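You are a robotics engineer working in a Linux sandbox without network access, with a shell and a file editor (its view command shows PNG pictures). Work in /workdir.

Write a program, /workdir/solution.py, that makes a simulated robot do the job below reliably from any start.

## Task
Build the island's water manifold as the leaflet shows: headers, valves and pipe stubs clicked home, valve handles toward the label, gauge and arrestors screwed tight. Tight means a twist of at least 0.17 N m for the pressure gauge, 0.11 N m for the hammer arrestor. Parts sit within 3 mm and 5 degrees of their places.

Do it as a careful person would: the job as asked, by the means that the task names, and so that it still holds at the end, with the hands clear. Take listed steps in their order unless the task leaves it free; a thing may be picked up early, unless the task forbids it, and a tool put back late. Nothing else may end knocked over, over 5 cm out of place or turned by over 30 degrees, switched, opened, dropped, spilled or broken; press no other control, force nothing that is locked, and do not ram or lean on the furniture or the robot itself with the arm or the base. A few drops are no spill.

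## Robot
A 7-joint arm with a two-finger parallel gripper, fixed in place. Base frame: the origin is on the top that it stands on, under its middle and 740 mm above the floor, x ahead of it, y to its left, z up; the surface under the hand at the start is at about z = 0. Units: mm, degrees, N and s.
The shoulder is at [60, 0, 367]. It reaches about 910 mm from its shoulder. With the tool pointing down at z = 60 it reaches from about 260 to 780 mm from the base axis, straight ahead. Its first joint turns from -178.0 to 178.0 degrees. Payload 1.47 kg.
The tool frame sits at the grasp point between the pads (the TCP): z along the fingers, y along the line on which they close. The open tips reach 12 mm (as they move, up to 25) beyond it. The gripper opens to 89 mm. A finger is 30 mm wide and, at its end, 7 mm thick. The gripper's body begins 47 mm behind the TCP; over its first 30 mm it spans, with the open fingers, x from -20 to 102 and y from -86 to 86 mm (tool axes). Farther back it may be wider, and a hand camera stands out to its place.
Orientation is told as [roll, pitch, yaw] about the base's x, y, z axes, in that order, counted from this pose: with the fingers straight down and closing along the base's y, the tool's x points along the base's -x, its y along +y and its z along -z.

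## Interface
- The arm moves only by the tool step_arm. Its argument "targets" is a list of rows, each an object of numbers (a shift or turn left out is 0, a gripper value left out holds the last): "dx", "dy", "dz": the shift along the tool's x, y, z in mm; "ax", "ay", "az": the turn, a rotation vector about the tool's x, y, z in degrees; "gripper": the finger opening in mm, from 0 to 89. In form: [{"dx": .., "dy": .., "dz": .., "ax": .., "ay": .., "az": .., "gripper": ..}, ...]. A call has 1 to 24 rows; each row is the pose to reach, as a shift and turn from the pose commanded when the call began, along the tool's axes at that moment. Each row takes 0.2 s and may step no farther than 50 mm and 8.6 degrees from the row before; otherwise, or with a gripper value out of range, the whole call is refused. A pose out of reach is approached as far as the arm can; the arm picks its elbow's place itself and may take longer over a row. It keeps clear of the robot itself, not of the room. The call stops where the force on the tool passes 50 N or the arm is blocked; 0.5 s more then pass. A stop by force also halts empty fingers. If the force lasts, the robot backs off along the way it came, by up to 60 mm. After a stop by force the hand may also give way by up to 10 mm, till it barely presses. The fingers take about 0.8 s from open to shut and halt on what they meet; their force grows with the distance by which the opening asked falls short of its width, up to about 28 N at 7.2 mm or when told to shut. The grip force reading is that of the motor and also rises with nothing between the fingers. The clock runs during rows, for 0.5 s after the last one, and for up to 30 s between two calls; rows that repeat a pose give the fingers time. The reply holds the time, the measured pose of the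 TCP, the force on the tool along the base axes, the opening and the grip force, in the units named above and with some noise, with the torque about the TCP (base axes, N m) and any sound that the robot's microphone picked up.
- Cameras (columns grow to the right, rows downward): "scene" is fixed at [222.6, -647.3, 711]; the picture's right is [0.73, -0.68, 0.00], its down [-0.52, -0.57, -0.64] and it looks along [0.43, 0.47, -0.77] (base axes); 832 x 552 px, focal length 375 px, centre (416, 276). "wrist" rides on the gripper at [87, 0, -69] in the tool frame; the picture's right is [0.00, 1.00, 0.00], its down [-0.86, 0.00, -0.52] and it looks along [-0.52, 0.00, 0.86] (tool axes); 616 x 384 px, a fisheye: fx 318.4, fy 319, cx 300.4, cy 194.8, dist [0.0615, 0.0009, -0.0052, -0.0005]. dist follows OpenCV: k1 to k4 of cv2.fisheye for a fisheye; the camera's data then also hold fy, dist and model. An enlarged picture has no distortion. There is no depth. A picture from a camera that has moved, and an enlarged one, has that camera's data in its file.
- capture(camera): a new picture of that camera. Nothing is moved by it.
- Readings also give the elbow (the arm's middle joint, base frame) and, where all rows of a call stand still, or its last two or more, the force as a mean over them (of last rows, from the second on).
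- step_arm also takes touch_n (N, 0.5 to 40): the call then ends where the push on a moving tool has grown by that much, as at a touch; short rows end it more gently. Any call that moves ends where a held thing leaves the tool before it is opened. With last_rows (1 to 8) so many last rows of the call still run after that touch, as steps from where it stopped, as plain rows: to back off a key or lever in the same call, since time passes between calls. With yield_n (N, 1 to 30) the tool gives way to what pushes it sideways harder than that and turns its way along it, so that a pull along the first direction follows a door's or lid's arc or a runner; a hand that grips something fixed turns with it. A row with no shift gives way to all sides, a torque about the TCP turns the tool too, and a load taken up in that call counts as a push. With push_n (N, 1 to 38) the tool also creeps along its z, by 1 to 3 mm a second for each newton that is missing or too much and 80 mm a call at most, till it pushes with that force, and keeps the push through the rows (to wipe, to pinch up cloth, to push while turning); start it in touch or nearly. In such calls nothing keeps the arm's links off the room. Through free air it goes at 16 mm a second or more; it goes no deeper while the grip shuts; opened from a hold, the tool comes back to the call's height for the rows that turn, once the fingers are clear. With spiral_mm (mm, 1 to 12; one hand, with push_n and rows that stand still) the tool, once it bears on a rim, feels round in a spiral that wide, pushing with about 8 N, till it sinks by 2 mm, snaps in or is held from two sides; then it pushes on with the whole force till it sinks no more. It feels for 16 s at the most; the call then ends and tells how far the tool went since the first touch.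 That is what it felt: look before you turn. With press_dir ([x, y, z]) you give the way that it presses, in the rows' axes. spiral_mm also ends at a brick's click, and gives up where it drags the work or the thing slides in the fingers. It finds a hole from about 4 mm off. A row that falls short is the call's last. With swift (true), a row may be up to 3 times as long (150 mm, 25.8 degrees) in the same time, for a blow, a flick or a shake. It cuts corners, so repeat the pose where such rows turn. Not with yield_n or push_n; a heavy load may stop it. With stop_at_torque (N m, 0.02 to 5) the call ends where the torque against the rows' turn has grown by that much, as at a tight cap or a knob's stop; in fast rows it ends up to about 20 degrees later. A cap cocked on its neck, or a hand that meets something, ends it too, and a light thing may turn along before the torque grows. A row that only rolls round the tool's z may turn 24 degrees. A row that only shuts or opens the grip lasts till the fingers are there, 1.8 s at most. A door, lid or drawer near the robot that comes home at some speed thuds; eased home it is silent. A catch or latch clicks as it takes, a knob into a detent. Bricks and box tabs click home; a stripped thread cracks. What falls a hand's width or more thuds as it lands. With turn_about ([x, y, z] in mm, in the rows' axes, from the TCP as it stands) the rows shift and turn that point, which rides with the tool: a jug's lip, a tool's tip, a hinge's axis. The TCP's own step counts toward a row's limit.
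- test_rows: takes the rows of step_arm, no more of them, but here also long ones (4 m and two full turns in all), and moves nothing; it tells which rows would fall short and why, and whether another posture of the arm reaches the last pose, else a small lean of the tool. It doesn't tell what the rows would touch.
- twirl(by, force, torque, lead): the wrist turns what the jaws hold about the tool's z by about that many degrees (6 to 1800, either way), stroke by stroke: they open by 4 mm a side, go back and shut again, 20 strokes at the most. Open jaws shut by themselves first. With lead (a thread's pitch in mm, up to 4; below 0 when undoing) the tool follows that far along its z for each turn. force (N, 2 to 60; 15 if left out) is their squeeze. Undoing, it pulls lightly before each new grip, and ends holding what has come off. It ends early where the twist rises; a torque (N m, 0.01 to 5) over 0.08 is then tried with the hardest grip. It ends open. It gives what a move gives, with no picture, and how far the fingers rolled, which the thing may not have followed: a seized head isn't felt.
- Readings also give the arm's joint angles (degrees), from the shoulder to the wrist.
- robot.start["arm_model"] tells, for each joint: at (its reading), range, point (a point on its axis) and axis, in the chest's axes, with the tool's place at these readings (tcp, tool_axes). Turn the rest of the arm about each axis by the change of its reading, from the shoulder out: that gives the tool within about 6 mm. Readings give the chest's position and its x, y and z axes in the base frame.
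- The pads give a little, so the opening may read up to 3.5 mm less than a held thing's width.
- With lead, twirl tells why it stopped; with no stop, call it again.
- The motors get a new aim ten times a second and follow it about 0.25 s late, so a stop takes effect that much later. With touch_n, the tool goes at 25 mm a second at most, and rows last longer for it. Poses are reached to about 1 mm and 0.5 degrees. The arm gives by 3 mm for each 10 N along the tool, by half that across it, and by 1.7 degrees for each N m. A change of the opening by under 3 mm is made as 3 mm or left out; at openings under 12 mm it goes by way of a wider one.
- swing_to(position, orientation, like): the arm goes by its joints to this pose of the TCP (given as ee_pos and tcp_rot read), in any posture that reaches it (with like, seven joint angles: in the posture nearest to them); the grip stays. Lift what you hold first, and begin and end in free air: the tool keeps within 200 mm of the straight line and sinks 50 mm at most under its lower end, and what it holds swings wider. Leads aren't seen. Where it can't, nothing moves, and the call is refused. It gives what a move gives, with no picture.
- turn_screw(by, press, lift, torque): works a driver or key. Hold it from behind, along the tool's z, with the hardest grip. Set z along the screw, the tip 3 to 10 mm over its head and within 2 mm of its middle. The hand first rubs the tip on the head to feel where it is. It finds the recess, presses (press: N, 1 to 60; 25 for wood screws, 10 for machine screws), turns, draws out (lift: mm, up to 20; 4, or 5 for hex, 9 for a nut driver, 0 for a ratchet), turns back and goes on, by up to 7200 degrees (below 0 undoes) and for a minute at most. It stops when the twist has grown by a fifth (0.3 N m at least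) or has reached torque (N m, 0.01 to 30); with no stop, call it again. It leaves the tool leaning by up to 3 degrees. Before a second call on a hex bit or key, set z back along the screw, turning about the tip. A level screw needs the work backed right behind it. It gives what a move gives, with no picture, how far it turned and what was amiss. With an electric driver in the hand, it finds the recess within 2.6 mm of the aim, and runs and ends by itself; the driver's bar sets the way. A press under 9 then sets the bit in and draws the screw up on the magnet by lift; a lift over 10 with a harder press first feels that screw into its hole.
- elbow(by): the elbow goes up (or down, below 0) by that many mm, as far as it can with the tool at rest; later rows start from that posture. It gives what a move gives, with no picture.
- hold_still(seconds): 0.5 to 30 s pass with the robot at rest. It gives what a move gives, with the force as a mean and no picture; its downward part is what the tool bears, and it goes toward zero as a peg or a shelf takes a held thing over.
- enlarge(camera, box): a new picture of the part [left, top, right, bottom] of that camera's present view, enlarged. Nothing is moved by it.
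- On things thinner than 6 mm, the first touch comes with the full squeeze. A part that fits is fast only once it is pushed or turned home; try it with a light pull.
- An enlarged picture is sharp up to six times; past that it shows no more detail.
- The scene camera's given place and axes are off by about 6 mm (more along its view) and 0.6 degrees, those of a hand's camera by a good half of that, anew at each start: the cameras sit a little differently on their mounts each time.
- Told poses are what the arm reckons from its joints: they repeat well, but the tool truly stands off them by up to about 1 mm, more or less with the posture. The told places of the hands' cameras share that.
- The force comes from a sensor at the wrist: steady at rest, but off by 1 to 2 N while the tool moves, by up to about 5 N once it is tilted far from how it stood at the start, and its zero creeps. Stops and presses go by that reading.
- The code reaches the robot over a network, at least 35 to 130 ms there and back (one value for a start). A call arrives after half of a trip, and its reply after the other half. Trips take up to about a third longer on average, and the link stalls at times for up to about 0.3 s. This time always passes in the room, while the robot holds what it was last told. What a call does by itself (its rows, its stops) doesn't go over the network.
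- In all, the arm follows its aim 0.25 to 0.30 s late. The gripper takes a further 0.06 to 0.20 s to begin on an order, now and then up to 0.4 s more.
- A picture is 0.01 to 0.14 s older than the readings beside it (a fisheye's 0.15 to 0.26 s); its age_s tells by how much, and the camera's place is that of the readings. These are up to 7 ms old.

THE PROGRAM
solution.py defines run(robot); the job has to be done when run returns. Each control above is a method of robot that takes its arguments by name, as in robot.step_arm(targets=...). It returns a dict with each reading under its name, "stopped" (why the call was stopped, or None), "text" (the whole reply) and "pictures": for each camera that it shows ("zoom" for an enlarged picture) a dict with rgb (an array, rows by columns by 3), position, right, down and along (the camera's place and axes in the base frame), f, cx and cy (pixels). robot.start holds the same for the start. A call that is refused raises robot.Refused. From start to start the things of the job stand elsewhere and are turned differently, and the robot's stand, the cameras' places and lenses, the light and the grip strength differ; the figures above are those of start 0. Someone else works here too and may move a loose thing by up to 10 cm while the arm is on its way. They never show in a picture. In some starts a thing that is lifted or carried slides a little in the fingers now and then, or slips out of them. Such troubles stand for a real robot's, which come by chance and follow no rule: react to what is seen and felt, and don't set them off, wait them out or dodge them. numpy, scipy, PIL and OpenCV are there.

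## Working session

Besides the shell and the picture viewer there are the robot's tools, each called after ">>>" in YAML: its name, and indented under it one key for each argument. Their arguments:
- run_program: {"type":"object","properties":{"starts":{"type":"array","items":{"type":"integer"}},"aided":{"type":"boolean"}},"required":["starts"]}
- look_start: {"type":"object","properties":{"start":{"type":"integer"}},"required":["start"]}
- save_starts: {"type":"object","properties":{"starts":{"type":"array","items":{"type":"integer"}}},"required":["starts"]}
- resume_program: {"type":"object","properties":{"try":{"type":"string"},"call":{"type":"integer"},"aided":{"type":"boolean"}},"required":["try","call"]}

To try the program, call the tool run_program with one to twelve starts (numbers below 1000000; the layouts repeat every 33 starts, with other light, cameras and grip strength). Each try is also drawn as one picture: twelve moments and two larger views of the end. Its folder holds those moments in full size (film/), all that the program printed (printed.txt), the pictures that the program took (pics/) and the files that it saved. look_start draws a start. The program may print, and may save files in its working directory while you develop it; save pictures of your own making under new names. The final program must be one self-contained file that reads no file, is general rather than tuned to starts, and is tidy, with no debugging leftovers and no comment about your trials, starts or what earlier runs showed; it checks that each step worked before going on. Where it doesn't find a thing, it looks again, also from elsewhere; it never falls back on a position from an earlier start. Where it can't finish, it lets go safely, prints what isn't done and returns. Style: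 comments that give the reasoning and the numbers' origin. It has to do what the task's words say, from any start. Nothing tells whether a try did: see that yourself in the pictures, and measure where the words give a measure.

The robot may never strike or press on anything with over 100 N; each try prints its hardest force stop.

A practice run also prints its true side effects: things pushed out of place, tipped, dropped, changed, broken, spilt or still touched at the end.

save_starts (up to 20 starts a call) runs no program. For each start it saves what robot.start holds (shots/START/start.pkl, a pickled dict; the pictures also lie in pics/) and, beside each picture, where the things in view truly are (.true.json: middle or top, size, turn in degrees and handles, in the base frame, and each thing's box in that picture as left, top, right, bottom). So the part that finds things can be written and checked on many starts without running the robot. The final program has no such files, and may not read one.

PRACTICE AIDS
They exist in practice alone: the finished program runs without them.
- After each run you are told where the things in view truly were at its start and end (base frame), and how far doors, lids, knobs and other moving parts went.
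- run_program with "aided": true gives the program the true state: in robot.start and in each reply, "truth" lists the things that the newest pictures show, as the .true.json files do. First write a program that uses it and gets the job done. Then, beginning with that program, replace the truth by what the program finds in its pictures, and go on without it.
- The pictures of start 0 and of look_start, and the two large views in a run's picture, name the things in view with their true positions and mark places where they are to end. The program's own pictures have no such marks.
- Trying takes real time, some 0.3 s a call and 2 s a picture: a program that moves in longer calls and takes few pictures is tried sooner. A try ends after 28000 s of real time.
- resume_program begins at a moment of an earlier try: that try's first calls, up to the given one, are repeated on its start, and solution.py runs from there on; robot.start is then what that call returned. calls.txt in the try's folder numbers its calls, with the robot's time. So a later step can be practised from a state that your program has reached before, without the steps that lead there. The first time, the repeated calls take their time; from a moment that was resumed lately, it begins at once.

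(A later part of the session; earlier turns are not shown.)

```bash
cd /workdir && cat src/80_job.py
```

```text
# ---------------------------------------------------------------------------------------------
# The job
# ---------------------------------------------------------------------------------------------

# How far each part goes into its seat, how much of that way is free of force, and the height over
# its seat below which it is surely off the rim (measured; a held part's height is known to 3 mm).
FITS = {"header": (21, 8, 16.8), "gauge": (8, 8, 4.7), "arrestor": (8, 8, 4.7), "valve": (20, 6, 13),
        "stub": (20, 16, 9)}
# The twist that counts as tight, and the one aimed at: just short of the thread's end (N m).
TWISTS = {"gauge": (0.17, 0.29), "arrestor": (0.11, 0.19)}
THREAD = 4  # a screwed part sinks by this much
PATIENCE = 12  # setbacks at one seat; a part that slips or is moved costs up to three
# Push fits take up to about 35 N; a part slides in the grip from some 24 N on; the robot stops at 50 N.
GRIP_PUSH, FIRM_PUSH = 24, 41
# A chamfer takes a part in from about 1.4 mm off, so tries 2.4 mm apart leave no gaps. They go
# mainly across the pads: on the line along which the fingers close, a held part's place is known.
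PECKS = [(0, 0), (2.4, 0), (-2.4, 0), (4.8, 0), (-4.8, 0), (1.2, 2.1), (-1.2, -2.1), (-1.2, 2.1), (1.2, -2.1),
         (7.2, 0), (-7.2, 0)]


class Seat:
    """A place for a part, at an offset in the frame of the thing or the seat that carries it."""

    def __init__(self, kind, base, offset):
        self.kind, self.base, self.offset = kind, base, offset
        self.part, self.tried, self.done, self.setbacks = None, False, False, 0
        self.trouble = "the work has not come that far"

    @property
    def bearer(self):
        return self.base.part if isinstance(self.base, Seat) else self.base

    @property
    def pose(self):
        return self.bearer.pose @ self.offset

    @property
    def goals(self):
        """(cost, pose) pairs. A valve swivels when home, so its handle can be turned afterwards."""
        if self.kind.name == "header":
            return [(0, self.pose)]
        return [((2 + abs(spin) / 120) * (spin != 0 and self.kind.name == "valve"), self.pose @ turn(Z, spin))
                for spin in range(-160, 181, 20)]


def leaflet_steps(board):
    """The leaflet's steps 2 to 5, each as queues of seats; the queues of a step may take turns.

    The gauge comes before the arrestor next to it, which would be in the way of the turning
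    fingers, and each row is filled away from its arrestor, so that the hand has the open side.
    The near row's stubs come first: its valves can only be reached across the far row.
    """
    headers = {colour: Seat(HEADERS[colour], board, pose((HEADER_MIDDLE[colour], y, CLIP_FLOOR + TUBE_HEIGHT)))
               for colour, y in ROW.items()}

    def on(colour, kind, x, height):
        return Seat(kind, headers[colour], pose((x - HEADER_MIDDLE[colour], 0, height)) @ turn(Z, -90))

    def in_port(colour, kind, x):
        return on(colour, kind, x, PORT_TOP - FITS[kind.name][0] - kind.corners[:, 2].min())

    valves = {colour: [on(colour, VALVES[colour], x, SPIGOT_TOP + 10) for x in SPIGOTS[colour]] for colour in ROW}
    return [[[seat] for seat in headers.values()],
            [[in_port("blue", GAUGE, PORTS["blue"][0]), in_port("blue", ARRESTOR, PORTS["blue"][1])],
             [in_port("red", ARRESTOR, PORTS["red"][0])]],
            list(valves.values()),
            [[Seat(STUBS[colour], valve, pose(Z * 50)) for colour in ROW for valve in valves[colour]]]]


class Job(Bench):
    """The building of the manifold."""

    # ----- getting a part to its seat -----

    def loose(self, kind):
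        return [thing for thing in self.things if thing.kind is kind and not thing.built]

    def easiest(self, seats):
        """The (seat, part) that can be joined most easily; one that needs a layover if none can at once."""
        pairs = [(seat, thing) for seat in seats for thing in self.loose(seat.kind)]
        if not pairs:
            raise Setback(f"no {seats[0].kind} can be found")
        # One that has fallen onto the board goes first: each part that is built in takes room from the hand.
        pairs = [(seat, thing) for seat, thing in pairs if self.level(thing) and thing.mishaps < 6] or pairs
        best = (np.inf, min(pairs, key=lambda pair: pair[1].mishaps))
        for seat, thing in pairs:
            plan = self.space(thing).transfer(thing, seat.goals)
            cost = plan[0] + 2 * thing.mishaps if plan else np.inf
            best = min(best, (cost, (seat, thing)), key=lambda entry: entry[0])
            if cost < 1.5:
                break
        return best[1]

    def fetch(self, seat, thing):
        """Takes the part, and is True if it can go to its seat. Else it eases the next try."""
        view = self.inspect(thing)
        space = self.space(thing)
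        direct = space.transfer(thing, seat.goals)
        note("plan", thing.kind, thing.place, direct and direct[0], "t", _N[0])  #DBG
        # A plan that costs this much is cramped in more than one way; a layover may open a roomier one.
        if not direct or direct[0] > 5.5:
            plan, places = space.layover(thing, seat.goals) or (None, None)
            note("  layover", plan and (round(plan[0], 1), plan[3][:3, 3]))  #DBG
            if plan and (not direct or plan[0] + 3 < direct[0]):
                thing.mishaps += plan[0] > DEAD_END
                self.pick(thing, plan[1], plan[2], view)
                self.set_down(places)
                return False
        if direct:
            self.pick(thing, direct[1], direct[2], view)
            return True
        self.make_room(thing)
        return False

    def make_room(self, thing):
        """Moves away a loose part that keeps the hand from this one, or rolls this one into the open."""
        fixed = [other for other in self.others(thing) if other.built or other.kind.name not in FITS]
        space, options = Space(fixed), []
        for grasp in grasps(thing):
            stance = space.stance(thing.pose @ grasp.pose, grasp.width)
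            if stance and leaves_room(thing, stance):
                hand = carry(stance.tool, np.vstack(hand_points(stance.opening)))
                blockers = [other for other in self.others(thing) if other not in fixed
                            and min(other.gap(hand + stance.way * out).min() for out in (0, 30, 60)) < 6]
                cost = len(blockers) + (grasp.cost + stance.cost) / 4
                options += [(cost + blocker.mishaps, blocker) for blocker in blockers]
        plan = (thing.mishaps or not options) and self.space(thing).rolling(thing)
        if plan:
            self.roll_out(thing, *plan)
        elif options:
            self.move_aside(min(options, key=lambda entry: entry[0])[1])
        else:
            raise Setback(f"the hand can't get at the {thing.kind}")

    def roll_out(self, thing, stance, stroke, shift):
        """Rolls a part under the fingertips. The next look tells how far it has come."""
        arm = self.arm
        self.travel(stance.joints, 0)
        arm.grip(0)
        arm.settle(shifted(stance.tool, Z * 10))
        arm.rest()
        unloaded = arm.force
        arm.move(shifted(stance.tool, -Z * 3), 1.2, touch_n=3)
        arm.bear_down(unloaded, 7, stance.tool[2, 3] - 5)  # enough for the pads not to skid
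        note("  roll", thing.kind, thing.place, stroke, off(stance.tool, arm.tool), arm.force - unloaded)  #DBG
        arm.shift(stroke, 2, touch_n=10)
        note("  rolled", off(stance.tool, arm.tool), arm.force - unloaded)  #DBG
        arm.shift(Z * 5, 0.7)  # slowly, so that it is not set rolling
        arm.shift(Z * LIFT, 15, touch_n=12)
        thing.pose = shifted(thing.pose, shift)

    def move_aside(self, thing):
        view = self.inspect(thing)
        plan, places = self.space(thing).layover(thing, []) or (None, None)
        if not plan:
            thing.mishaps += 1
            raise Setback(f"the {thing.kind} is in the way and can't be moved")
        self.pick(thing, plan[1], plan[2], view)
        self.set_down(places)

    def feel_in(self, kind, T, unloaded):
        """Lowers the held part toward the tool pose T; on a rim, tries round about. True once it is in.

        It lifts between tries: dragged over a valve's rim, a stub would turn that valve.
        """
        arm = self.arm
        depth, free, entered = FITS[kind.name]
        across = unit(np.cross(T[:3, 1], Z))
        for aside in np.array(PECKS) @ (across, np.cross(Z, across)):
            arm.settle(shifted(T, aside + Z * (depth + 3)))
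            arm.move(shifted(T, aside + Z * (depth - free)), 1.2, touch_n=5)
            first = arm.tool  #DBG
            arm.bear_down(unloaded, 13, T[2, 3] + min(depth - free + 1.5, entered - 0.3))
            note("  insert", kind, "of", depth, aside[:2], "F", arm.force - unloaded, (first - T)[:3, 3], off(T, arm.tool), "tilt", angle_between(T[:3, 2], -Z))  #DBG
            self.still_held()
            height = arm.tool[2, 3] - T[2, 3]
            if height < entered:
                return True
            if kind.name in TWISTS:
                entered = max(entered, height - 3.5)  # a thread's way in is short; the rim as felt is the better guide
            arm.ease_off(unloaded)
            arm.shift(Z * 4, 4)
        return False

    def insert(self, seat):
        """Puts the held part into its seat, pushes it in as far as the grip allows, and lets go."""
        arm, thing = self.arm, self.held
        depth, seat.tried = FITS[thing.kind.name][0], True
        for _ in range(2):
            # From this high, the camera sees the part's end clear of the seat.
            goal, stance, T = self.bring(seat.goals, depth + 35, seat.bearer)
            arm.settle(shifted(T, Z * (depth + 8)))
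            arm.rest()
            unloaded, snaps = arm.force, arm.snaps
            if self.feel_in(thing.kind, T, unloaded):
                break
        else:
            raise Setback(f"the {thing.kind} does not find its way in")
        met = arm.bear_down(unloaded, 8 if thing.kind.name in TWISTS else GRIP_PUSH, T[2, 3] - 8)
        note("  pushed", off(T, arm.tool), arm.force - unloaded, arm.snaps - snaps)  #DBG
        if arm.snaps == snaps and arm.force[2] - unloaded[2] < 2.5:
            raise Setback(f"the {thing.kind} has gone past its seat")
        arm.ease_off(unloaded)
        # The height can deceive, where the part has slid in the fingers; on a rim it would topple.
        if arm.snaps == snaps and thing.kind.name != "header" and not arm.caught():
            raise Setback(f"the {thing.kind} stands on the rim of its seat")
        # A valve's gripping end resists for the last 11 to 15 mm; its other end slides on freely.
        if thing.kind.name == "valve" and arm.snaps == snaps and met < T[2, 3] + 7:
            arm.shift(Z * depth, 3, touch_n=15)
            if not arm.stopped:
                self.hold = self.hold @ END_OVER_END
                raise Setback(f"the {thing.kind} is upside down")
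        self.let_go(stance)
        # It is in its seat, at whatever turn about its axis it was brought.
        thing.pose, thing.built, thing.clicked = goal, True, arm.snaps > snaps
        seat.part = thing

    # ----- making it fast -----

    def press(self, thing):
        """Presses a part home with the fingertips, which can't slip as a grip does. True at a click."""
        arm, kind = self.arm, thing.kind
        # A header is pressed on the spigot that stands between its two clips. A valve snaps only
        # when it stands straight, so the fingers are spread to bear on its rim on all sides.
        along = SPIGOTS[kind.colour][0] - HEADER_MIDDLE[kind.colour] if kind.name == "header" else 0
        opening, slope = (13, 2) if kind.name == "valve" else (0, 6)
        stance = self.space(thing).pressing(carry(thing.pose, (along, 0, kind.corners[:, 2].max())), opening,
                                            [(tilt, tilt / slope) for tilt in (0, 8, 16, 24)], thing.mishaps)
        if not stance:
            raise Setback(f"no room to press the {kind} home")
        self.travel(stance.joints, opening)
        arm.grip(opening)
        arm.settle(shifted(stance.tool, Z * (FITS[kind.name][0] + 6)))
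        arm.rest()
        unloaded, snaps, lowest = arm.force, arm.snaps, stance.tool[2, 3] - 3
        arm.move(shifted(stance.tool, -Z * 4), 1.5, touch_n=4)
        proud = arm.tool[2, 3] - stance.tool[2, 3]
        note("  touch", off(stance.tool, arm.tool), arm.force - unloaded, "tilt", angle_between(stance.tool[:3, 2], -Z), "w", arm.width)  #DBG
        if arm.snaps == snaps:
            arm.bear_down(unloaded, FIRM_PUSH, lowest)
        # One that stands proud and hasn't clicked is cocked on its seat.
        for radius in (1.5, 3):
            if arm.snaps == snaps and proud > 2 and arm.tool[2, 3] > lowest and not arm.stopped:
                arm.rock(radius)
                note("  rocked", radius, off(stance.tool, arm.tool), arm.force - unloaded)  #DBG
        note("  pressed", off(stance.tool, arm.tool), arm.force - unloaded, arm.snaps - snaps)  #DBG
        arm.ease_off(unloaded)
        arm.move(stance.above, 10)
        return arm.snaps > snaps

    def tighten(self, thing):
        """Screws a part in by strokes till the wrist feels the twist that is aimed at."""
        arm = self.arm
        needed, aim = TWISTS[thing.kind.name]
        width, holds = HOLDS[thing.kind.name]
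        plan = self.space(thing).stroke(frame(thing.place, Z, X) @ slanted(0, holds[0][1], 0, width, 1), width)
        if not plan:
            raise Setback(f"no room to turn the {thing.kind}")
        T, joints, span = plan
        self.travel(joints, width + 10)
        arm.grip(width + 10)
        arm.settle(shifted(T, Z * 24))
        arm.settle(T)
        note("  turning", thing.kind, span, arm.joints.round())  #DBG
        total, held_back, careful = 0, 0, 0
        # The thread takes three turns; twice that many mean that it has not caught.
        while total < 2200:
            arm.rest()
            unloaded, zero = arm.force, arm.torque[2]
            arm.grip(0)
            if abs(arm.width - width) > 4:
                arm.grip(width + 10)
                raise Setback(f"the {thing.kind} is not between the fingers")
            start, turned, twist = arm.tool, 0, 0
            while turned < span - 4 and twist < aim:
                before = turned
                if careful:
                    arm.roll(3, 3.1)
                else:
                    arm.roll(span - turned, 12, 1.2 * (turned == 0), stop_at_torque=0.9 * needed + 0.02)
                turned = (rotation_vector(inverse(start) @ arm.tool)[2] + 30) % 360 - 30
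                twist = arm.torque[2] - zero
                # A stop by torque comes late and backs off, so the end is felt for in small steps.
                careful = 8 if arm.stopped or twist > 0.6 * needed else max(0, careful - 1)
                held_back += twist > 1.3 * needed
                note("  stroke", round(total + turned), twist, "F", arm.force - unloaded, "z", arm.tool[2, 3] - T[2, 3])  #DBG
                if "blocked" in str(arm.stopped) or held_back > 12 or turned < before - 30:
                    break
            total += max(turned, 20)
            if twist >= aim or held_back > 12:
                arm.roll(-1.7 * twist, 3)  # the arm is wound up by 1.7 degrees per N m
                arm.grip(width + 10)
                arm.shift(Z * 45, 8, touch_n=12)
                thing.pose = shifted(thing.pose, -Z * THREAD)
                return
            # A tool that turns off the part's axis is pushed aside, by 6.7 N for each mm.
            swing = (turn(-Z, turned) - np.eye(4))[:2, :2]
            if turned > 50:
                offset = np.linalg.solve(swing, (arm.force - unloaded)[:2] / 6.7)
                T = shifted(T, np.r_[np.clip(-0.6 * offset, -1, 1), 0])
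            arm.grip(width + 10)
            arm.roll(-turned, 23)
            arm.move(T)
        arm.shift(Z * 45, 8, touch_n=12)
        raise Setback(f"the {thing.kind} turns without getting tight")

    def measure(self, thing):
        """Looks at a built-in part from close by. Returns its pose as seen, or None if it isn't there."""
        kind, T = thing.kind, thing.pose
        others = neighbours(self.others(thing), kind, T)
        views = []
        for look in range(3):
            # Each look is from elsewhere, and after a mishap all of them are.
            bearing = azimuth(T[:3, 0]) + (90 if kind.name == "header" else 20) + 120 * look + 50 * thing.mishaps
            distance = 150 + kind.radius / 2 + 35 * ((look + thing.mishaps) % 3)
            views.append(self.go_and_look(thing.place, distance, kind.radius + 15, bearing=bearing))
            fitted, met = refit_built(views, kind, T, others)
            note("  measure", kind, len(views), met, off(T, fitted))  #DBG
            record("measure", self.arm, views, kind, T, others, fitted, met)  #DBG
            # One view leaves the depth open; it will do where it shows all as expected.
            expected = np.linalg.norm((fitted - T)[:3, 3]) < 3.5 and kind.name != "header"
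            if met > CONFIRMED and (expected or len(views) > 1):
                return fitted
        return None

    def swivel(self, thing, wanted, closing=None):
        """Grips a part in its seat, and turns it by this angle, or by as much of it as there is room for."""
        arm, space, width = self.arm, self.space(thing), HOLDS[thing.kind.name][0]
        for angle in np.clip(wanted, [-100, -50, -20], [100, 50, 20]):
            stance = space.swivel(thing, angle, closing)
            if stance:
                break
        else:
            raise Setback(f"no room to grip the {thing.kind} in its seat")
        self.travel(stance.joints, stance.opening)
        arm.grip(stance.opening)
        arm.settle(shifted(stance.tool, stance.way * 30))
        arm.settle(stance.tool)
        arm.grip(0)
        note("  swivel", angle, "tilt", angle_between(stance.tool[:3, 2], -Z), "w", arm.width, arm.force)  #DBG
        start = arm.tool
        if abs(arm.width - width) < 4:
            spins = np.linspace(0, angle, int(abs(angle) / 6) + 2)[1:]
            arm.step([inverse(arm.aim) @ turn(Z, spin, thing.place) @ arm.aim for spin in spins])
        thing.pose = thing.pose @ turn(Z, rotation_vector(arm.tool @ inverse(start))[2])
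        arm.grip(stance.opening)
        arm.shift(stance.way * LIFT, 8, touch_n=12)

    def aim_handle(self, seat, seen):
        """Turns a valve, which has just been seen, till its handle points to the label."""
        thing = seat.part
        for _ in range(7):
            if seen is None:
                thing.mishaps += 1
                raise Setback(f"the handle of the {thing.kind} can't be made out")
            spin = (azimuth(seen[:3, 0]) - azimuth(seat.pose[:3, 0]) + 180) % 360 - 180
            thing.pose = seat.pose @ turn(Z, spin)
            note("  spin", spin)  #DBG
            # Half of the 5 degrees that are allowed is left for the error of the pictures.
            if abs(spin) < 2.5:
                return
            self.swivel(thing, -spin)
            seen = self.measure(thing)
        raise Setback(f"the handle of the {thing.kind} does not come round to the label")

    def set_upright(self, seat, seen):
        """Straightens a stub, which has just been seen, by closing the fingers on it where it should be."""
        # Its middle, which has to be within 3 mm, is off by half as much as its top.
        for tolerance in (2.5, 3, 4.5):
            if seen is None:
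                break
            lean = (seen[:3, 3] + 40 * seen[:3, 2] * np.sign(seen[2, 2]) - seat.pose[:3, 3]) * (1, 1, 0)
            note("  lean", lean)  #DBG
            if np.linalg.norm(lean) < tolerance:
                return
            self.swivel(seat.part, 0, unit(lean))
            seen = self.measure(seat.part)
        raise Setback(f"the {seat.kind} does not stand upright")

    def make_fast(self, seat):
        """Checks that the part is in its seat, and clicks it home or screws it tight."""
        thing, name = seat.part, seat.kind.name
        if name not in TWISTS and not thing.clicked:
            thing.clicked, thing.presses = self.press(thing), thing.presses + 1
        seen = self.measure(thing)
        shift = None if seen is None else (seen - thing.pose)[:3, 3]
        # 4.5 mm are the 3 that are allowed, and the error of the pictures.
        if seen is None or np.linalg.norm(shift[:2]) > 4.5 or (abs(shift[2]) > 6 and name in TWISTS):
            if thing.clicked:
                raise Setback(f"the {thing.kind} has clicked, but does not show in its seat")
            seat.part, thing.built = None, False
            if seen is None:
                self.forget(thing)
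            else:
                thing.pose = seen
            raise Setback(f"the {thing.kind} has not stayed in its seat")
        if name in TWISTS:
            self.tighten(thing)
        elif not thing.clicked:
            if thing.presses % 2 == 0:
                # It has to come out again; a valve or a stub to be tried with its other end.
                seat.part, thing.built = None, False
                thing.pose = seen @ END_OVER_END if thing.kind.two_ended else seen
            raise Setback(f"the {thing.kind} does not click home")
        elif name == "header":
            # The clips fix all but its place along them.
            thing.pose = seat.pose @ pose(X * carry(inverse(seat.pose), seen[:3, 3])[0])
        elif name == "valve":
            self.aim_handle(seat, seen)
        else:
            self.set_upright(seat, seen)
            self.aim_handle(seat.base, self.measure(seat.bearer))  # the stub may have turned its valve
        seat.done = True

    # ----- the whole -----

    def reclaim(self, seat):
        """Looks whether a part that has got lost is in its seat after all, or lies on it."""
        thing = Thing(seat.kind, shifted(seat.pose, Z * 6 * (seat.setbacks // 2 % 3)))
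        thing.mishaps = int(seat.setbacks)
        self.things.append(thing)  # the hand keeps clear of it meanwhile
        try:
            seen = self.measure(thing)
        finally:
            self.things.remove(thing)
        if seen is not None:
            self.things.append(thing)
            thing.pose, thing.built = seen, np.linalg.norm((seen - seat.pose)[:2, 3]) < 3
            if thing.built:
                turned = seen if thing.kind.two_ended else seat.pose
                seat.part, thing.pose = thing, pose(seat.pose[:3, 3], turned[:3, :3])

    def advance(self, seats):
        """Does the next thing toward filling one of these seats."""
        seat, thing = seats[0], None
        try:
            for seat in seats:
                if seat.tried and not seat.part and self.missing(seat.kind):
                    self.reclaim(seat)
            seat = next((seat for seat in seats if seat.part), seats[0])
            if not seat.part:
                self.restock(KINDS if self.traces else [seat.kind for seat in seats if not self.loose(seat.kind)])
                seat, thing = self.easiest(seats)
                # A part that lies loose in or across the seat has to go first.
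                room = Thing(seat.kind, seat.pose)
                thing = next((other for other in self.things if not other.built and other.kind.name in FITS
                              and room.gap(other.points).min() < 10), thing)
                if not (self.fetch(seat, thing) if thing.kind is seat.kind else self.move_aside(thing)):
                    seat.setbacks, seat.trouble = seat.setbacks + 0.5, "no way to its seat was found"
                    return
                self.insert(seat)
            self.make_fast(seat)
            note("DONE", seat.kind, "t", _N[0], "cpu", time.process_time())  #DBG
        except (Setback, self.arm.robot.Refused) as setback:
            note("SETBACK", seat.kind, setback, "t", _N[0])  #DBG
            seat.setbacks += 1
            seat.trouble = setback
            if thing or seat.part:
                (thing or seat.part).mishaps += 1
            self.recover()

    def build(self, steps):
        """Works through the steps in their order. A seat is given up after so many setbacks."""
        for queues in steps:
            while True:
                waiting = [[seat for seat in queue if not seat.done and seat.setbacks < PATIENCE
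                            and (not isinstance(seat.base, Seat) or seat.base.done)] for queue in queues]
                seats = [queue[0] for queue in waiting if queue]
                if not seats:
                    break
                pickle.dump(self.snapshot(steps), open(f"state_{_N[0]:.1f}.pkl", "wb"))  #DBG
                self.advance(seats)

    def stand_back(self):
        """Takes the open hand well away from the work."""
        self.recover()
        with contextlib.suppress(Setback, self.arm.robot.Refused):  # it is clear of everything already
            self.go_and_look(self.board[:3, 3], 450)

    def snapshot(self, steps):  #DBG
        seats = [s for qs in steps for q in qs for s in q]  #DBG
        return dict(cams={c.name: (c.mount, c.grey) for c in (self.arm.wrist, self.arm.scene)}, traces=self.traces, things=[(KINDS.index(t.kind), t.pose, t.built, t.clicked) for t in self.things],  #DBG
                    seats=[(s.part and self.things.index(s.part), s.done) for s in seats])  #DBG


@guarded  #DBG
def run(robot):
    job = Job(robot)
    for height in (520, 570, 470):
        try:
            job.survey(height)
            break
        except (Setback, robot.Refused) as setback:
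            note("SETBACK survey", setback)  #DBG
            trouble = setback
    else:
        print(f"Nothing is done: {trouble}.")
        return
    steps = leaflet_steps(job.things[0])
    seats = [seat for queues in steps for queue in queues for seat in queue]
    try:
        job.build(steps)
        # The hand has worked close by the stubs and their valves' handles, so each is looked at once more.
        for seat in seats:
            seat.done &= seat.kind.name != "stub"
        job.build(steps)
    except Exception as error:  # whatever it is, the hand still has to let go and get clear
        note(traceback.format_exc())  #DBG
        print(f"The work is broken off: {error!r}.")
    job.stand_back()
    for seat in seats:
        if not seat.done:
            print(f"Not done: one {seat.kind} ({seat.trouble}).")
    if all(seat.done for seat in seats):
        print("The manifold is built.")
```

```bash
cd /workdir && cat src/70_bench.py
```

```text
# ---------------------------------------------------------------------------------------------
# Keeping track of the things on the bench, and moving them
# ---------------------------------------------------------------------------------------------

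CONFIRMED = 0.5  # the share of its outline that has to show where a thing is thought to be
OVER_ALL = 300  # the leaflet, the tallest thing, is 265 mm high
# Six looks from 520 mm cover the bench; in the board's frame.
SURVEY = [(-400, -110), (-400, 230), (0, 230), (400, 230), (400, -110), (0, 0)]


class Bench:
    """What is known of the bench, and the handling of its parts."""

    def __init__(self, robot):
        self.arm = Arm(robot)
        self.things = []
        self.held, self.hold = None, None  # the part in the fingers, and its pose in the tool's frame
        self.traces = []  # the places at which things were lost from sight
        self.phantoms = []  # and those things
        self.scene_usable = True

    @property
    def board(self):
        return self.things[0].pose

    def others(self, thing):
        return [other for other in self.things if other is not thing]

    def space(self, without=None):
        """The obstacles. Till the leaflet has been found, the arm stays above its height."""
        seen = any(thing.kind is LEAFLET for thing in self.things)
        return Space(self.others(without or self.held), 0 if seen else OVER_ALL)

    def missing(self, kind):
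        return kind.count - sum(thing.kind is kind for thing in self.things)

    def travel(self, joints, opening=89):
        """Swings to a posture. Empty fingers go no wider than the opening for which there is room there."""
        arm = self.arm
        opening = max(20, min(opening, arm.width))
        if not self.held and abs(arm.width - opening) > 3:
            arm.grip(opening)
        load = carry(self.hold, self.held.kind.points[::4]) if self.held else np.zeros((0, 3))
        route = self.space().route(arm.joints, joints, arm.width, load)
        if route is None:
            raise NoWay("no clear way for the arm")
        arm.follow(route, self.held is not None)

    def go_and_look(self, point, distance, radius=None, **wishes):
        """A view of a point from above; of all round it, unless a radius is given."""
        arm, space = self.arm, self.space()
        for further in (0, 70, 150):
            for joints in itertools.islice(space.lookouts(point, distance + further, arm.joints, **wishes), 2):
                with contextlib.suppress(NoWay):
                    self.travel(joints)
                    if arm.width < 85:
                        arm.grip(89)
                    return arm.look(point, radius) if radius else arm.look()
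        raise Setback("no place to look from")

    # ----- finding things -----

    def survey(self, height):
        """Finds the board, calibrates the camera on it, and finds all the rest, looking from this height."""
        arm, views, self.things = self.arm, [], []
        arm.shift(Z * max(0, OVER_ALL + 60 - arm.tool[2, 3]))
        arm.raise_elbow()
        # A glimpse of the board's corner can pass for the whole, the wrong way round, with a merit of 1.2.
        for bearing, least in ((0, 1.35), (-35, 1.35), (35, LIKELY)):
            views.append(self.go_and_look(heading(bearing) * 340, height, roll=bearing - 90))
            views = self.balanced(arm.wrist, views)
            self.things = locate(views, BOARD, [], 1, least)
            if self.things:
                break
        else:
            raise Setback("the board is nowhere to be seen")
        # With the hand this high, the fixed camera has a free view of the board.
        afar = [arm.look_from_afar(carry(self.board, X * x), radius)
                for x, radius in ((0, 380), (-100, 150), (100, 150))]
        views = self.balanced(arm.wrist, views + list(self.views_of_bench(SURVEY[:-1], height)))
        self.adjust_wrist_camera(views)
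        for view in views:
            view.strike_out(self.things)
        self.add_missing(views)
        if self.missing(LEAFLET):
            raise Setback("the leaflet, which the arm has to keep clear of, is nowhere to be seen")
        # Only close views from several sides tell the camera's place from its turn.
        along, close = azimuth(self.board[:3, 0]), []
        for side, roll in ((0, 90), (90, 0), (180, 270), (90, 180)):
            with contextlib.suppress(Setback):  # any of them can be done without
                close.append(self.go_and_look(self.board[:3, 3], 260, 200, bearing=along + side, roll=along + roll))
        self.adjust_wrist_camera(views + close)
        self.review(views + close, self.things)
        self.adjust_scene_camera(self.balanced(arm.scene, afar))
        self.restock(KINDS)
        note("board", self.board[:3, 3], azimuth(self.board[:3, 0]), "grey", (arm.wrist.grey * 100).round(), (arm.scene.grey * 100).round())  #DBG
        pickle.dump([(KINDS.index(t.kind), t.pose) for t in self.things], open("things.pkl", "wb"))  #DBG

    def views_of_bench(self, places, height=520):
        places = [carry(self.board, (*place, -BOARD_TOP)) for place in places]
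        if np.linalg.norm(places[-1] - self.arm.tool[:3, 3]) < np.linalg.norm(places[0] - self.arm.tool[:3, 3]):
            places.reverse()
        for place in places:
            with contextlib.suppress(Setback):  # the other looks overlap this one
                yield self.go_and_look(place, height, roll=azimuth(place - SHOULDER) - 90)

    @staticmethod
    def balanced(camera, views):
        """The same views with the colour cast that they show taken out."""
        camera.grey = bench_grey([view.picture["rgb"] for view in views[:1 if camera.name == "scene" else None]])
        out = [camera.view(view.picture, view.carrier, view.hiders) for view in views]  #DBG
        for a, b in zip(out, views): a.state = b.state  #DBG
        return out  #DBG
        return [camera.view(view.picture, view.carrier, view.hiders) for view in views]

    def adjust_wrist_camera(self, views):
        """Its seat is off by some 3.5 mm and 0.35 degrees; the bench is level and near z = 0."""
        board = self.things[0]
        level = frame((*board.place[:2], BOARD_TOP), Z, board.pose[:3, 0])
        board.pose, self.arm.wrist.mount, met = calibrate(
            views, level, [thing.body for thing in self.others(board)], (3.5, 0.35), (10, 10, 0.3, 3))
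        note("calibrated", met, self.arm.wrist.mount[:3, 3], rotation_vector(self.arm.wrist.mount) * 10, board.place)  #DBG
        board.built = True
        if met < CONFIRMED:
            raise Setback("the board does not show clearly")

    def adjust_scene_camera(self, views):
        """Its seat is off by some 6 mm and 0.6 degrees; the board's place is known by now."""
        others = [thing.body for thing in self.things[1:]]
        # From afar that is as much as a clip's width, and the board's edges pass for each other;
        # so its patches of colour are matched first.
        shifts = [views[0].pose[:3, :2] @ shift for shift in itertools.product(range(-40, 41, 4), repeat=2)]
        shift = max(shifts, key=lambda shift: likeness(views, BOARD, shifted(self.board, -shift))[0])
        _, self.arm.scene.mount, met = calibrate(views, self.board, others, (8, 0.6), [0.01] * 4, shift)
        note("scene", met, self.arm.scene.mount[:3, 3], rotation_vector(self.arm.scene.mount) * 10)  #DBG
        record("scene", self.arm, views, BOARD, self.board, others, self.board, met)  #DBG
        self.scene_usable = met > 0.7  # a sound fit has 0.8 and more, one on the wrong edges under 0.6

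    def add_missing(self, views, least=LIKELY):
        for kind in KINDS:
            if self.missing(kind):
                found = locate(views, kind, self.things, self.missing(kind), least, self.phantoms)
                note("found", kind, len(found), "of", self.missing(kind), *[t.place.round() for t in found])  #DBG
                self.things += found

    def level(self, thing):
        """The height of what lies under a loose thing: the board or the bench."""
        return BOARD_TOP if over_board(self.board, thing.place) else 0

    def confirm(self, views, thing):
        """Refines a loose thing's pose. False if it should show in the views but doesn't, None if hidden."""
        others = neighbours(self.others(thing), thing.kind, thing.pose)
        shares = [in_view(view, thing, others) for view in views]
        ranked = sorted(zip(shares, views),
                        key=lambda entry: np.linalg.norm(entry[1].eye - thing.place) / (entry[0] + 0.01))
        useful = [view for share, view in ranked if share > 0.35][:3]
        if not useful:
            return None
        T, met = refit(useful, thing, others, self.level(thing))
        note("  confirm", thing.kind, thing.place, met, max(shares), off(thing.pose, T), to="fits.txt")  #DBG
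        record("confirm", self.arm, useful, thing.kind, thing.pose, others, T, met)  #DBG
        # The gauge's dark case hardly shows on a dark bench. Where a thing is gone, 0.2 shows at most.
        if met >= (0.35 if thing.kind is GAUGE else CONFIRMED):
            thing.pose = T
            return True
        return False if max(shares) > 0.6 else None

    def forget(self, thing):
        note("lost sight of", thing.kind, thing.place)  #DBG
        self.things.remove(thing)
        self.phantoms.append(thing)
        self.traces.append(thing.place * (1, 1, 0))

    def review(self, views, things):
        """Brings these things up to date, and forgets those that are no longer where they were."""
        for thing in [thing for thing in things if not thing.built]:
            if self.confirm(views, thing) is False and thing.kind is not LEAFLET:
                self.forget(thing)

    def restock(self, kinds):
        """Looks for things of these kinds that are missing: where they were lost, then all over."""
        def looks():
            while self.traces:
                place = self.traces.pop()
                yield self.go_and_look(place, 380)
                yield self.go_and_look(place, 300, bearing=azimuth(place - SHOULDER) + 100)
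            yield from self.views_of_bench(SURVEY)

        views, more = [], looks()
        while any(self.missing(kind) for kind in kinds):
            view = next(more, None)
            if view is None:
                # What is left may lie in shadow: take a poorer match, to be checked from close by.
                self.add_missing(views, 0.9)
                break
            self.review([view], [thing for thing in self.things if np.linalg.norm(thing.place - view.eye) < 560])
            view.strike_out(self.things)
            views.append(view)
            self.add_missing(views[-2:])
        self.traces.clear()

    def inspect(self, thing):
        """Looks over a part and its surroundings. Returns the view."""
        view = self.go_and_look(thing.place, 180 + thing.kind.radius)
        reach = 140 + thing.kind.radius  # of the hand, round the part's middle
        self.review([view], [other for other in self.things
                             if np.linalg.norm(other.place - thing.place) < reach + other.kind.radius])
        if self.traces:
            raise Setback("something is no longer where it was")
        return view

    # ----- taking and setting down -----

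    def pick(self, thing, grasp, stance, overview):
        """Takes a part and lifts it clear."""
        arm, planned = self.arm, thing.pose
        # The camera looks through between the fingers.
        roomy = stance.opening < 50 and self.space(thing).hand_cost(stance.above, 50, 0 * Z) == 0
        self.travel(stance.joints, 50 if roomy else stance.opening)
        view = arm.look(thing.place, thing.kind.radius + 25)
        if self.confirm([view], thing) is False:
            self.forget(thing)
            raise Setback(f"the {thing.kind} is no longer where it was")
        alone = thing.pose
        if np.linalg.norm(alone[:3, 3] - planned[:3, 3]) < 3:
            self.confirm([view, overview], thing)
        note("  pick", thing.kind, thing.place, "alone", off(planned, alone), "both", off(planned, thing.pose))  #DBG
        # The plan moves with the part over the bench, but keeps its height and its slant.
        lengthwise = 2 if abs(planned[2, 2]) < 0.9 else 0
        yaw = 0 if thing.kind.round and lengthwise == 0 else (
            azimuth(thing.pose[:3, lengthwise]) - azimuth(planned[:3, lengthwise]) + 180) % 360 - 180
        shift = (thing.place - planned[:3, 3]) * (1, 1, 0)
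        if np.linalg.norm(shift) > 5 or abs(yaw) > 6:  # more than the open fingers have to spare
            raise Setback(f"the {thing.kind} has shifted")
        thing.pose = pose(shift) @ turn(Z, yaw, planned[:3, 3]) @ planned
        T = thing.pose @ grasp.pose
        exit_shifts = self.space(thing).way_out(thing, T, grasp.width)
        if exit_shifts is None:
            raise Setback(f"the {thing.kind} is stuck under the robot's plate")
        arm.grip(stance.opening)
        arm.settle(shifted(T, stance.way * 32))
        arm.move(T, 2.5, touch_n=5)
        if arm.miss(T) > 3:
            raise Setback(f"the fingers met something on their way to the {thing.kind}")
        aim = carry(inverse(arm.tool), T[:3, 3])
        arm.grip(0)
        note("  gripped", arm.width, "of", grasp.width, "aim", aim, "F", arm.force, "tilt", angle_between(T[:3, 2], -Z), "open", stance.opening)  #DBG
        # The pads give, so the opening may read up to 3.5 mm under the part's width.
        if not grasp.width - 4 < arm.width < grasp.width + 2:
            if arm.empty:
                self.forget(thing)
            arm.grip(stance.opening)
            raise Setback(f"the fingers did not close on the {thing.kind}")
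        # Closing has drawn the part into the middle between the fingers.
        self.held, self.hold = thing, pose(aim * (1, 0, 1)) @ inverse(grasp.pose)
        lean = inverse(thing.pose) @ alone
        if thing.kind.name == "header" and abs(rotation_vector(lean)[0]) > 5:  # its roll shows best from close by
            self.hold = self.hold @ lean
        for shift in exit_shifts:
            arm.move(shifted(T, shift), 4, touch_n=15)
        arm.move(shifted(T, sum(exit_shifts[-1:]) + Z * 30), 5, touch_n=20)
        if arm.stopped and not arm.empty:
            arm.move(T, 3, touch_n=5)
            self.let_go(stance)
            raise Setback(f"the {thing.kind} does not come free")
        self.still_held()
        arm.move(shifted(T, sum(exit_shifts[-1:]) * (1 - Z) + stance.way * LIFT), 20)

    def still_held(self):
        if self.arm.empty:
            raise Setback("the part slipped out of the fingers")

    def sight(self, base, point):
        """How far a fixed thing lies off its supposed place near this point, as the hand now sees it.

        The arm's reckoning is off by up to 1 mm, and differently in each posture.
        """
        self.held.pose = self.arm.tool @ self.hold
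        view = self.arm.look(point, np.clip(0.6 * base.kind.radius, 45, 200))
        others = neighbours(self.others(base), base.kind, base.pose)
        freedoms = [(X, None, 1.2), (Y, None, 1.2), (Z, None, 0.3)]
        fitted, met = fit([view], base.kind.solids, base.pose, freedoms, 4, others)
        note("  sight", base.kind, met, off(base.pose, fitted))  #DBG
        record("sight", self.arm, [view], base.kind, base.pose, others, fitted, met)  #DBG
        return (fitted - base.pose)[:3, 3] * (met > CONFIRMED)

    def check_hold(self, drift, at_seat):
        """Measures how the part sits in the fingers, in which it may have slid or tipped.

        drift is how far the seat lies off its supposed place, by the arm's present reckoning.
        """
        self.still_held()
        arm, kind = self.arm, self.held.kind
        middle = carry(arm.tool, self.hold[:3, 3])
        views = [arm.look(middle, min(kind.radius + 12, 110))]
        _N[1] = _N[2]  #DBG
        if self.scene_usable and at_seat:  # it was calibrated on the board, and is 5 mm off elsewhere
            views.append(arm.look_from_afar(middle, kind.radius + 20))
            views[1].pose = shifted(views[1].pose, drift)
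        _N[2] = (_N[1] or []) + (_N[2] or []); _N[3] = drift  #DBG
        T = arm.tool @ self.hold
        others = neighbours(self.others(self.held), kind, T)
        fitted = refit_held(views, kind, T, arm.width, others)
        record("hold", arm, views, kind, T, others, fitted, 0)  #DBG
        if fitted is None:
            raise Setback(f"the {kind} can't be made out in the fingers")
        self.hold = inverse(arm.tool) @ fitted

    def bring(self, goals, height, base):
        """Carries the held part to this height over the best goal, which lies on the base, if any.

        Returns that goal, the stance, and the pose of the tool that takes the part there.
        """
        width, drift = self.arm.width, np.zeros(3)
        for looked in (False, True):
            self.still_held()
            put = self.space().put(Grasp(inverse(self.hold), round(width), 0), goals, self.arm.joints)
            if put is None:
                raise Setback(f"the {self.held.kind} can't be put there as it is held")
            _, goal, stance = put
            if self.arm.miss(stance.above) > 60 + LIFT * looked:
                self.travel(stance.joints)
                looked = False
            if not looked:
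                self.arm.settle(shifted(stance.tool, Z * height))
                if base:
                    drift = self.sight(base, goal[:3, 3] - Z * (30 + 20 * (base.kind.name == "valve")))
                self.check_hold(drift, base is not None)
            # The goal stays unless the part has slid so far that another is better.
            goals = [(cost - 2 * (T is goal), T) for cost, T in goals]
        return goal, stance, shifted(goal, drift) @ inverse(self.hold)

    def let_go(self, stance):
        """Opens the fingers and draws the hand back."""
        self.held.pose = self.arm.tool @ self.hold
        self.held = None
        self.arm.grip(stance.opening)
        self.arm.shift(stance.way * 20, 4, touch_n=12)
        self.arm.shift(stance.way * (LIFT - 20), 15, touch_n=12)

    def set_down(self, goals):
        """Sets the held part down on the bench, gently, at one of these goals."""
        thing = self.held
        # If it has slid in the grip, the fingers may reach the bench first; it then drops the last bit.
        goals = [(cost + drop / 2, shifted(T, Z * drop)) for cost, T in goals for drop in (0, 3, 9)]
        _, stance, T = self.bring(goals, 35, None)
        self.arm.settle(shifted(T, Z * 20))
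        self.arm.move(shifted(T, -Z * 1.5), 2, touch_n=4)
        note("  set down", thing.kind, T[:3, 3], "short by", self.arm.tool[2, 3] - T[2, 3], self.arm.force)  #DBG
        self.let_go(stance)
        thing.pose = at_rest(thing.kind, thing.pose, 0)

    def give_up_held(self):
        """The held part has left the fingers; it is to be looked for from here."""
        self.held.pose = self.arm.tool @ self.hold
        self.forget(self.held)
        self.held = None

    def recover(self):
        """After a setback: frees the hand of what it holds, and gets it clear."""
        arm = self.arm
        if self.held and arm.empty:
            self.give_up_held()
        if self.held:
            try:
                # A part that sticks in its seat comes out, or slides from the fingers, within 45 N.
                clear = shifted(arm.aim, Z * 40)
                for _ in range(3):
                    if arm.miss(clear) > 3:
                        arm.move(clear, 5, touch_n=15)
                space = self.space()
                self.set_down([(0, T) for spot in space.free_spots(arm.tool[:3, 3])
                               for T in space.perches(self.held.kind, spot)])
            except (Setback, arm.robot.Refused):
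                note("  recover:", traceback.format_exc().splitlines()[-1])  #DBG
                # With no better place in reach, it is lowered till it touches what is under it.
                if not arm.empty:
                    arm.shift(-Z * arm.tool[2, 3], 3, touch_n=4)
                    arm.grip(arm.width + 10)
                self.give_up_held()
        if arm.tool[2, 3] < 200:
            arm.shift(unit(Z - arm.tool[:3, 1] * arm.tool[2, 1]) * min(LIFT, 200 - arm.tool[2, 3]), 6, touch_n=15)
```

```bash
cd /workdir && cat src/20_models.py src/05_debug.py; ls dev
```

```text
# ---------------------------------------------------------------------------------------------
# The shapes of the things, measured from close pictures (mm)
# ---------------------------------------------------------------------------------------------

# Board frame: origin in the middle of its top, x along the headers toward their caps, y away from
# the ISLAND WATER label. The leaflet has the cold (blue) header next to that label, both brass
# inlets at the COLD and HOT tags, and the gauge on the cold header's outer port.
BOARD_TOP = 18
ROW = {"blue": -40.4, "red": 60.1}
CLIPS = {"blue": (-88, 96), "red": (-14, 96)}
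PORTS = {"blue": (-123, -53), "red": (-53,)}
SPIGOTS = {"blue": (5, 65, 125), "red": (65, 125)}
HEADER_MIDDLE = {"blue": -6, "red": 31}
HEADER_LENGTH = {"blue": 308, "red": 236}
CLIP_FLOOR = 3
TUBE_HEIGHT = 21  # of a header's axis over the foot of its collars
PORT_TOP, SPIGOT_TOP = 30, 41  # over that axis


def over_board(board, point):
    return (np.abs(carry(inverse(board), point)[:2]) < (180, 108)).all()


def board_shape():
    solids = [box("wood", (-180, 180), (-108, 108), (-BOARD_TOP, 0)),
              box("white", (-75.3, 75.5), (-104, -79.8), (0, 0.3)),
              box("blue", (-138.3, -93), (-101.9, -81.9), (0, 0.3)),
              box("red", (-134, -89), (50.1, 70.1), (0, 0.3))]
    wall = ((27, 0), (27, 24), (23.5, 24), (20.5, 18), (20.5, 0))
    for colour, y in ROW.items():
        for x in CLIPS[colour]:
            ends = (x - 13.4, x + 13.4)
            solids.append(box("black", ends, (y - 27, y + 27), (0, 9.5)))
            solids += [Solid("black", [(end, y + side * b, h) for end in ends for b, h in wall])
                       for side in (-1, 1)]
    return solids


def header_shape(colour):
    """Origin on the tube's axis at half its length; x toward the cap, z along the spigots."""
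    half, middle = HEADER_LENGTH[colour] / 2, HEADER_MIDDLE[colour]
    solids = [lathe("copper", [(12.6 - half, 14.2), (half - 10, 14.2)], axis=X),
              lathe("copper", [(half - 10, 15.2), (half, 15.2)], axis=X),
              lathe("brass", [(-half, 11), (12.6 - half, 11)], axis=X)]
    solids += [box(colour, (x - middle - 7.7, x - middle + 7.7), (-19.8, 19.8), (-TUBE_HEIGHT, 18.5))
               for x in CLIPS[colour]]
    solids += [lathe("brass", [(8, 11.8), (PORT_TOP, 11.8)], (x - middle, 0, 0)) for x in PORTS[colour]]
    for x in SPIGOTS[colour]:
        foot = (x - middle, 0, 0)
        solids += [lathe("copper", [(8, 11), (19, 11), (22, 8)], foot),
                   lathe("copper", [(22, 7.9), (SPIGOT_TOP - 1.5, 7.9), (SPIGOT_TOP, 7)], foot)]
    return solids


def valve_shape(colour):
    """Origin in the middle; z along the bore, x toward the handle."""
    cuff = np.array([(8.3, 12), (9.8, 13.15), (28.8, 13.15), (30, 12.2)])
    return [lathe(colour, cuff), lathe(colour, cuff * [-1, 1]),
            lathe("brass", [(-8.3, 11.4), (0, 12.3), (8.3, 11.4)]),
            lathe("brass", [(9, 3.9), (18.5, 3.9)], axis=X, sides=8),
            lathe(colour, [(-14, 2.6), (-12, 4.8), (12, 4.8), (14, 2.6)], (23, 0, 0), Y, sides=8)]


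def stub_shape(colour):
    """Origin in the middle; z along the pipe."""
    return [lathe(colour, [(-40, 8), (40, 8)])]


def arrestor_shape():
    """Origin in the middle; the thread is at the lower end of z."""
    return [lathe("copper", [(-29, 9), (-24, 12.5), (41, 12.5), (47, 10), (49, 6)]),
            lathe("brass", [(-38, 9.6), (-29, 9.6)]),
            lathe("brass", [(-49, 5), (-47.5, 6.4), (-38, 6.4)])]


def gauge_shape():
    """Origin in the middle; the thread is at the lower end of z, the dial at the upper."""
    return [lathe("black", [(1.5, 25), (20, 25)]),
            lathe("plain", [(20, 25.4), (25, 25.4)]),
            lathe("white", [(25, 25.4), (25.5, 25.4)]),
            lathe("brass", [(-6.3, 5.6), (1.5, 5.6)]),
            lathe("brass", [(-14.8, 9.5), (-6.3, 9.5)]),
            lathe("brass", [(-25.5, 5), (-24, 6.3), (-14.8, 6.3)])]


def leaflet_shape():
    """Origin under the middle of the sheet's lower edge; y toward the struts behind it."""
    return [Solid("white", [(x, y + d, z) for x in (-210, 210) for y, z in ((0, 0), (146, 265))
                            for d in (0, 3)]),
            box("white", (-210, 210), (0, 193), (0, 2)),
            Solid("plain", [(x, y, z) for x in (-130, 130) for y, z in ((6, 2), (120, 205), (190, 2))])]


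class Kind:
    """A kind of thing: its shape, how many there are, and the ways in which it can rest.

    A rest is its pose on a surface at z = 0, up to a shift on that surface and a turn about z.
    """

    def __init__(self, name, colour, count, solids, tips, rare_tips=(), foot=0):
        self.name, self.colour, self.count, self.solids = name, colour, count, solids
        self.corners = np.vstack([solid.corners for solid in solids])
        self.radius = np.linalg.norm(np.ptp(self.corners, axis=0)) / 2
        self.spacing = np.clip(self.radius / 40, 3, 6)
        self.round = name in ("gauge", "arrestor", "stub")  # turning it about its z changes nothing
        # Its ends look alike, but only the lower one, as it is laid out, grips in its seat.
        self.two_ended = name in ("valve", "stub")
        self.rests = [self.resting(tip, foot) for tip in tips] + [self.resting(tip) for tip in rare_tips]
        self.usual = len(tips)
        # The rests in which it may be set down on the way.
        perches = {"header": tips, "gauge": [LYING, UPRIGHT], "stub": [UPRIGHT, LYING],
                   "valve": [tips[0], tips[0] @ END_OVER_END]}
        self.perches = [self.resting(tip) for tip in perches.get(name, tips[:1])]

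    def __str__(self):
        return f"{self.colour} {self.name}".strip()

    def resting(self, tip, foot=0):
        return shifted(tip, Z * (foot - carry(tip, self.corners)[:, 2].min()))

    def points(self):
        return np.vstack([solid.surface(self.spacing) for solid in self.solids])


UPRIGHT, LYING = np.eye(4), turn(X, 90)
END_OVER_END = turn(X, 180)  # leaves a valve or a stub looking as it did
BOARD = Kind("board", "", 1, board_shape(), [UPRIGHT])
LEAFLET = Kind("leaflet", "", 1, leaflet_shape(), [UPRIGHT])
PIPE_HOLDER = Kind("pipe holder", "", 1, [box("wood", (-125, 125), (-25, 25), (0, 30))], [UPRIGHT])
GAUGE_HOLDER = Kind("gauge holder", "", 1, [box("wood", (-100, 100), (-22, 22), (0, 24))], [UPRIGHT])
# The gauge stands on its stem, lies on its dial, leans on stem and rim, or stands on its rim.
GAUGE = Kind("gauge", "", 1, gauge_shape(), [UPRIGHT, turn(X, 180)], [turn(X, 54.5), LYING])
ARRESTOR = Kind("arrestor", "", 2, arrestor_shape(), [LYING, UPRIGHT])
HEADERS, VALVES, STUBS = {}, {}, {}
for _colour, _places in SPIGOTS.items():
    # A header that has fallen may also stand on the flat ends of its spigots.
    HEADERS[_colour] = Kind("header", _colour, 1, header_shape(_colour), [UPRIGHT, LYING, turn(X, -90)],
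                            [turn(X, 180)])
    # A valve rolls till the end of its handle's bar meets the bench, 3 degrees short of level.
    VALVES[_colour] = Kind("valve", _colour, len(_places), valve_shape(_colour),
                           [turn(Y, -3) @ LYING, UPRIGHT])
    # The floor of the holder's holes is 8 mm over the bench.
    STUBS[_colour] = Kind("stub", _colour, len(_places), stub_shape(_colour), [UPRIGHT],
                          [LYING, UPRIGHT], foot=8)
# Large things come first, since they hide, or look in part like, the small ones.
KINDS = [BOARD, LEAFLET, *HEADERS.values(), PIPE_HOLDER, GAUGE_HOLDER, *VALVES.values(),
         *STUBS.values(), ARRESTOR, GAUGE]


def fingertip(width):
    """How far the tips reach past the TCP: they ride on 55 mm links, 12 mm out when fully open."""
    return np.sqrt(55 ** 2 - (width / 2 - 9) ** 2) - 30


@functools.cache
def finger_shapes(width):
    """Both fingers and their links in the tool frame, at this opening."""
    inner, tip = width / 2, fingertip(width)
    swing = np.arcsin((inner - 9) / 55) + np.radians(25.5)
    knuckle = (35 + 57 * np.sin(swing), -91 + 57 * np.cos(swing))
    profiles = [[(inner, tip), (inner + 7, tip), (inner + 7, tip - 8), (inner, tip - 8)],
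                [(inner, tip - 8), (inner + 11, tip - 8), (inner + 14, tip - 40), (inner, tip - 40)],
                [(inner + 2, tip - 40), (inner + 17, tip - 37), (inner + 33, tip - 56), knuckle,
                 (knuckle[0], knuckle[1] - 12), (42, -98), (12, -76)]]
    return [Solid("plain", [(x, side * y, z) for x in (-15, 15) for y, z in profile])
            for profile in profiles for side in (-1, 1)]


# The gripper's body, its flange with the cable's plug, the box on its back, the camera on its arm.
HAND_BODY = [Solid("plain", [(sx * x, sy * y, z) for sx in (-1, 1) for sy in (-1, 1)
                             for x, y, z in ((22, 40, -47), (30, 51, -80), (37, 51, -150))]),
             box("plain", (-42, 42), (-58, 42), (-190, -150)),
             box("plain", (-56, -30), (-30, 30), (-122, -78)),
             Solid("plain", [(x, y, z) for y in (-24, 24) for x, z in (
                 (66, -78), (103, -55), (119, -82), (82, -106), (30, -160), (30, -135))])]
CAMERA = frame((87, 0, -69), (-0.517, 0, 0.856), Y)
# The robot's own stand: plate, post under it, column and the pole at its back.
PLATE = box("plain", (-137, 137.5), (-131.5, 215.5), (68, 103))
STAND = [PLATE, lathe("plain", [(0, 92), (68, 92)]), lathe("plain", [(103, 66), (440, 66)], (60, 0, 0)),
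         lathe("plain", [(103, 36), (900, 36)], (-100, 170, 0))]
import numpy as np, pickle, time, traceback, os, resource  #DBG
_LOG = {}  #DBG
np.set_printoptions(precision=1, suppress=True, linewidth=200)  #DBG
def note(*a, to="log.txt"):  #DBG
    if to not in _LOG: _LOG[to] = open(to, "w")  #DBG
    print(*[f"{x:.2f}" if isinstance(x, float) else str(x) for x in a], file=_LOG[to], flush=True)  #DBG
_N = [0, None, None, None]  #DBG
def trace(arm, control, k, r, aim):  #DBG
    o = {a: b for a, b in k.items() if a not in ("targets", "position", "orientation", "like", "seconds", "press_dir")}  #DBG
    x = {a: str(b)[:90] for a, b in r.items() if b and (a in ("stopped", "heard") or a.startswith("out of"))}  #DBG
    note(r["t"], control, len(k.get("targets", "")) or "", o or "", arm.tool[:3, 3], "e", (arm.tool - aim)[:3, 3], "F", arm.force, "M", (arm.torque * 100).round(), "w", arm.width, "q", arm.joints.round().astype(int), x or "", to="trace.txt")  #DBG
    if x: note("   !", r["t"], control, o or "", x)  #DBG
    _N[0] = r["t"]  #DBG
def off(A, B):  #DBG
    return f"d={B[:3, 3] - A[:3, 3]} r={rotation_vector(B @ inverse(A))}"  #DBG
def record(tag, arm, views, kind, T, others, fitted, met):  #DBG
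    number = lambda solids: next(i for i, k in enumerate(KINDS) if k.solids is solids)  #DBG
    pickle.dump(dict(tag=tag, t=_N[0], cams={c.name: (c.mount, c.grey) for c in (arm.wrist, arm.scene)}, kind=KINDS.index(kind), T=T, fitted=fitted, met=met, others=[(number(s), P) for s, P in others], width=arm.width, truth=_N[2], drift=_N[3], tool=arm.tool,  #DBG
                     views=[(np.array(v.picture["position"]), np.array(v.picture["along"]), v.picture["f"], int(v.picture["rgb"][::16, ::16].sum()), v.carrier, v.state) for v in views]), open("fits.pkl", "ab"))  #DBG
def guarded(f):  #DBG
    def g(robot):  #DBG
        try: (resumed if os.path.exists("/workdir/RESUME") else f)(robot)  #DBG
        except Exception: note(traceback.format_exc()); print("CRASH", traceback.format_exc()[-300:])  #DBG
        note("END t", _N[0], "cpu", time.process_time(), "MB", resource.getrusage(0).ru_maxrss // 1024)  #DBG
    return g  #DBG
def resumed(robot):  #DBG
    path, script = open("/workdir/RESUME").read().split("\n", 1)  #DBG
    class Again:  #DBG
        start = dict(robot.hold_still(seconds=0.5), pictures={c: robot.capture(camera=c)["pictures"][c] for c in ("wrist", "scene")})  #DBG
        def __getattr__(self, name): return getattr(robot, name)  #DBG
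    d, job = pickle.load(open(path, "rb")), Job(Again())  #DBG
    for c in (job.arm.wrist, job.arm.scene): c.mount, c.grey = d["cams"][c.name]  #DBG
    for i, T, built, clicked in d["things"]: job.things.append(Thing(KINDS[i], T, built)); job.things[-1].clicked = clicked  #DBG
    job.traces, steps = d["traces"], leaflet_steps(job.things[0])  #DBG
    seats = [s for qs in steps for q in qs for s in q]  #DBG
    for s, (part, done) in zip(seats, d["seats"]): s.part, s.done = part and job.things[part], done  #DBG
    exec(script, dict(globals(), job=job, steps=steps, seats=seats, arm=job.arm))  #DBG
base0.py
build.py
cal0.py
channel.py
core0.py
det.py
edit.py
ev.py
exp.sh
extreme.py
final_v1.py
final_v2.py
final_v3.py
fix0.npy
fix0b.npy
hold.py
holds.py
ins.py
kin0.py
lg
lib.py
lint.py
mont.py
near.py
plan0.py
planning_low_carry.py
planning_with_pushing.py
py
resume_channel.txt
resume_drops.txt
resume_header154.txt
resume_headerdrops.txt
resume_last.txt
rig.py
sb
show.py
slips.py
src_v3c
strip.py
vis0.py
```

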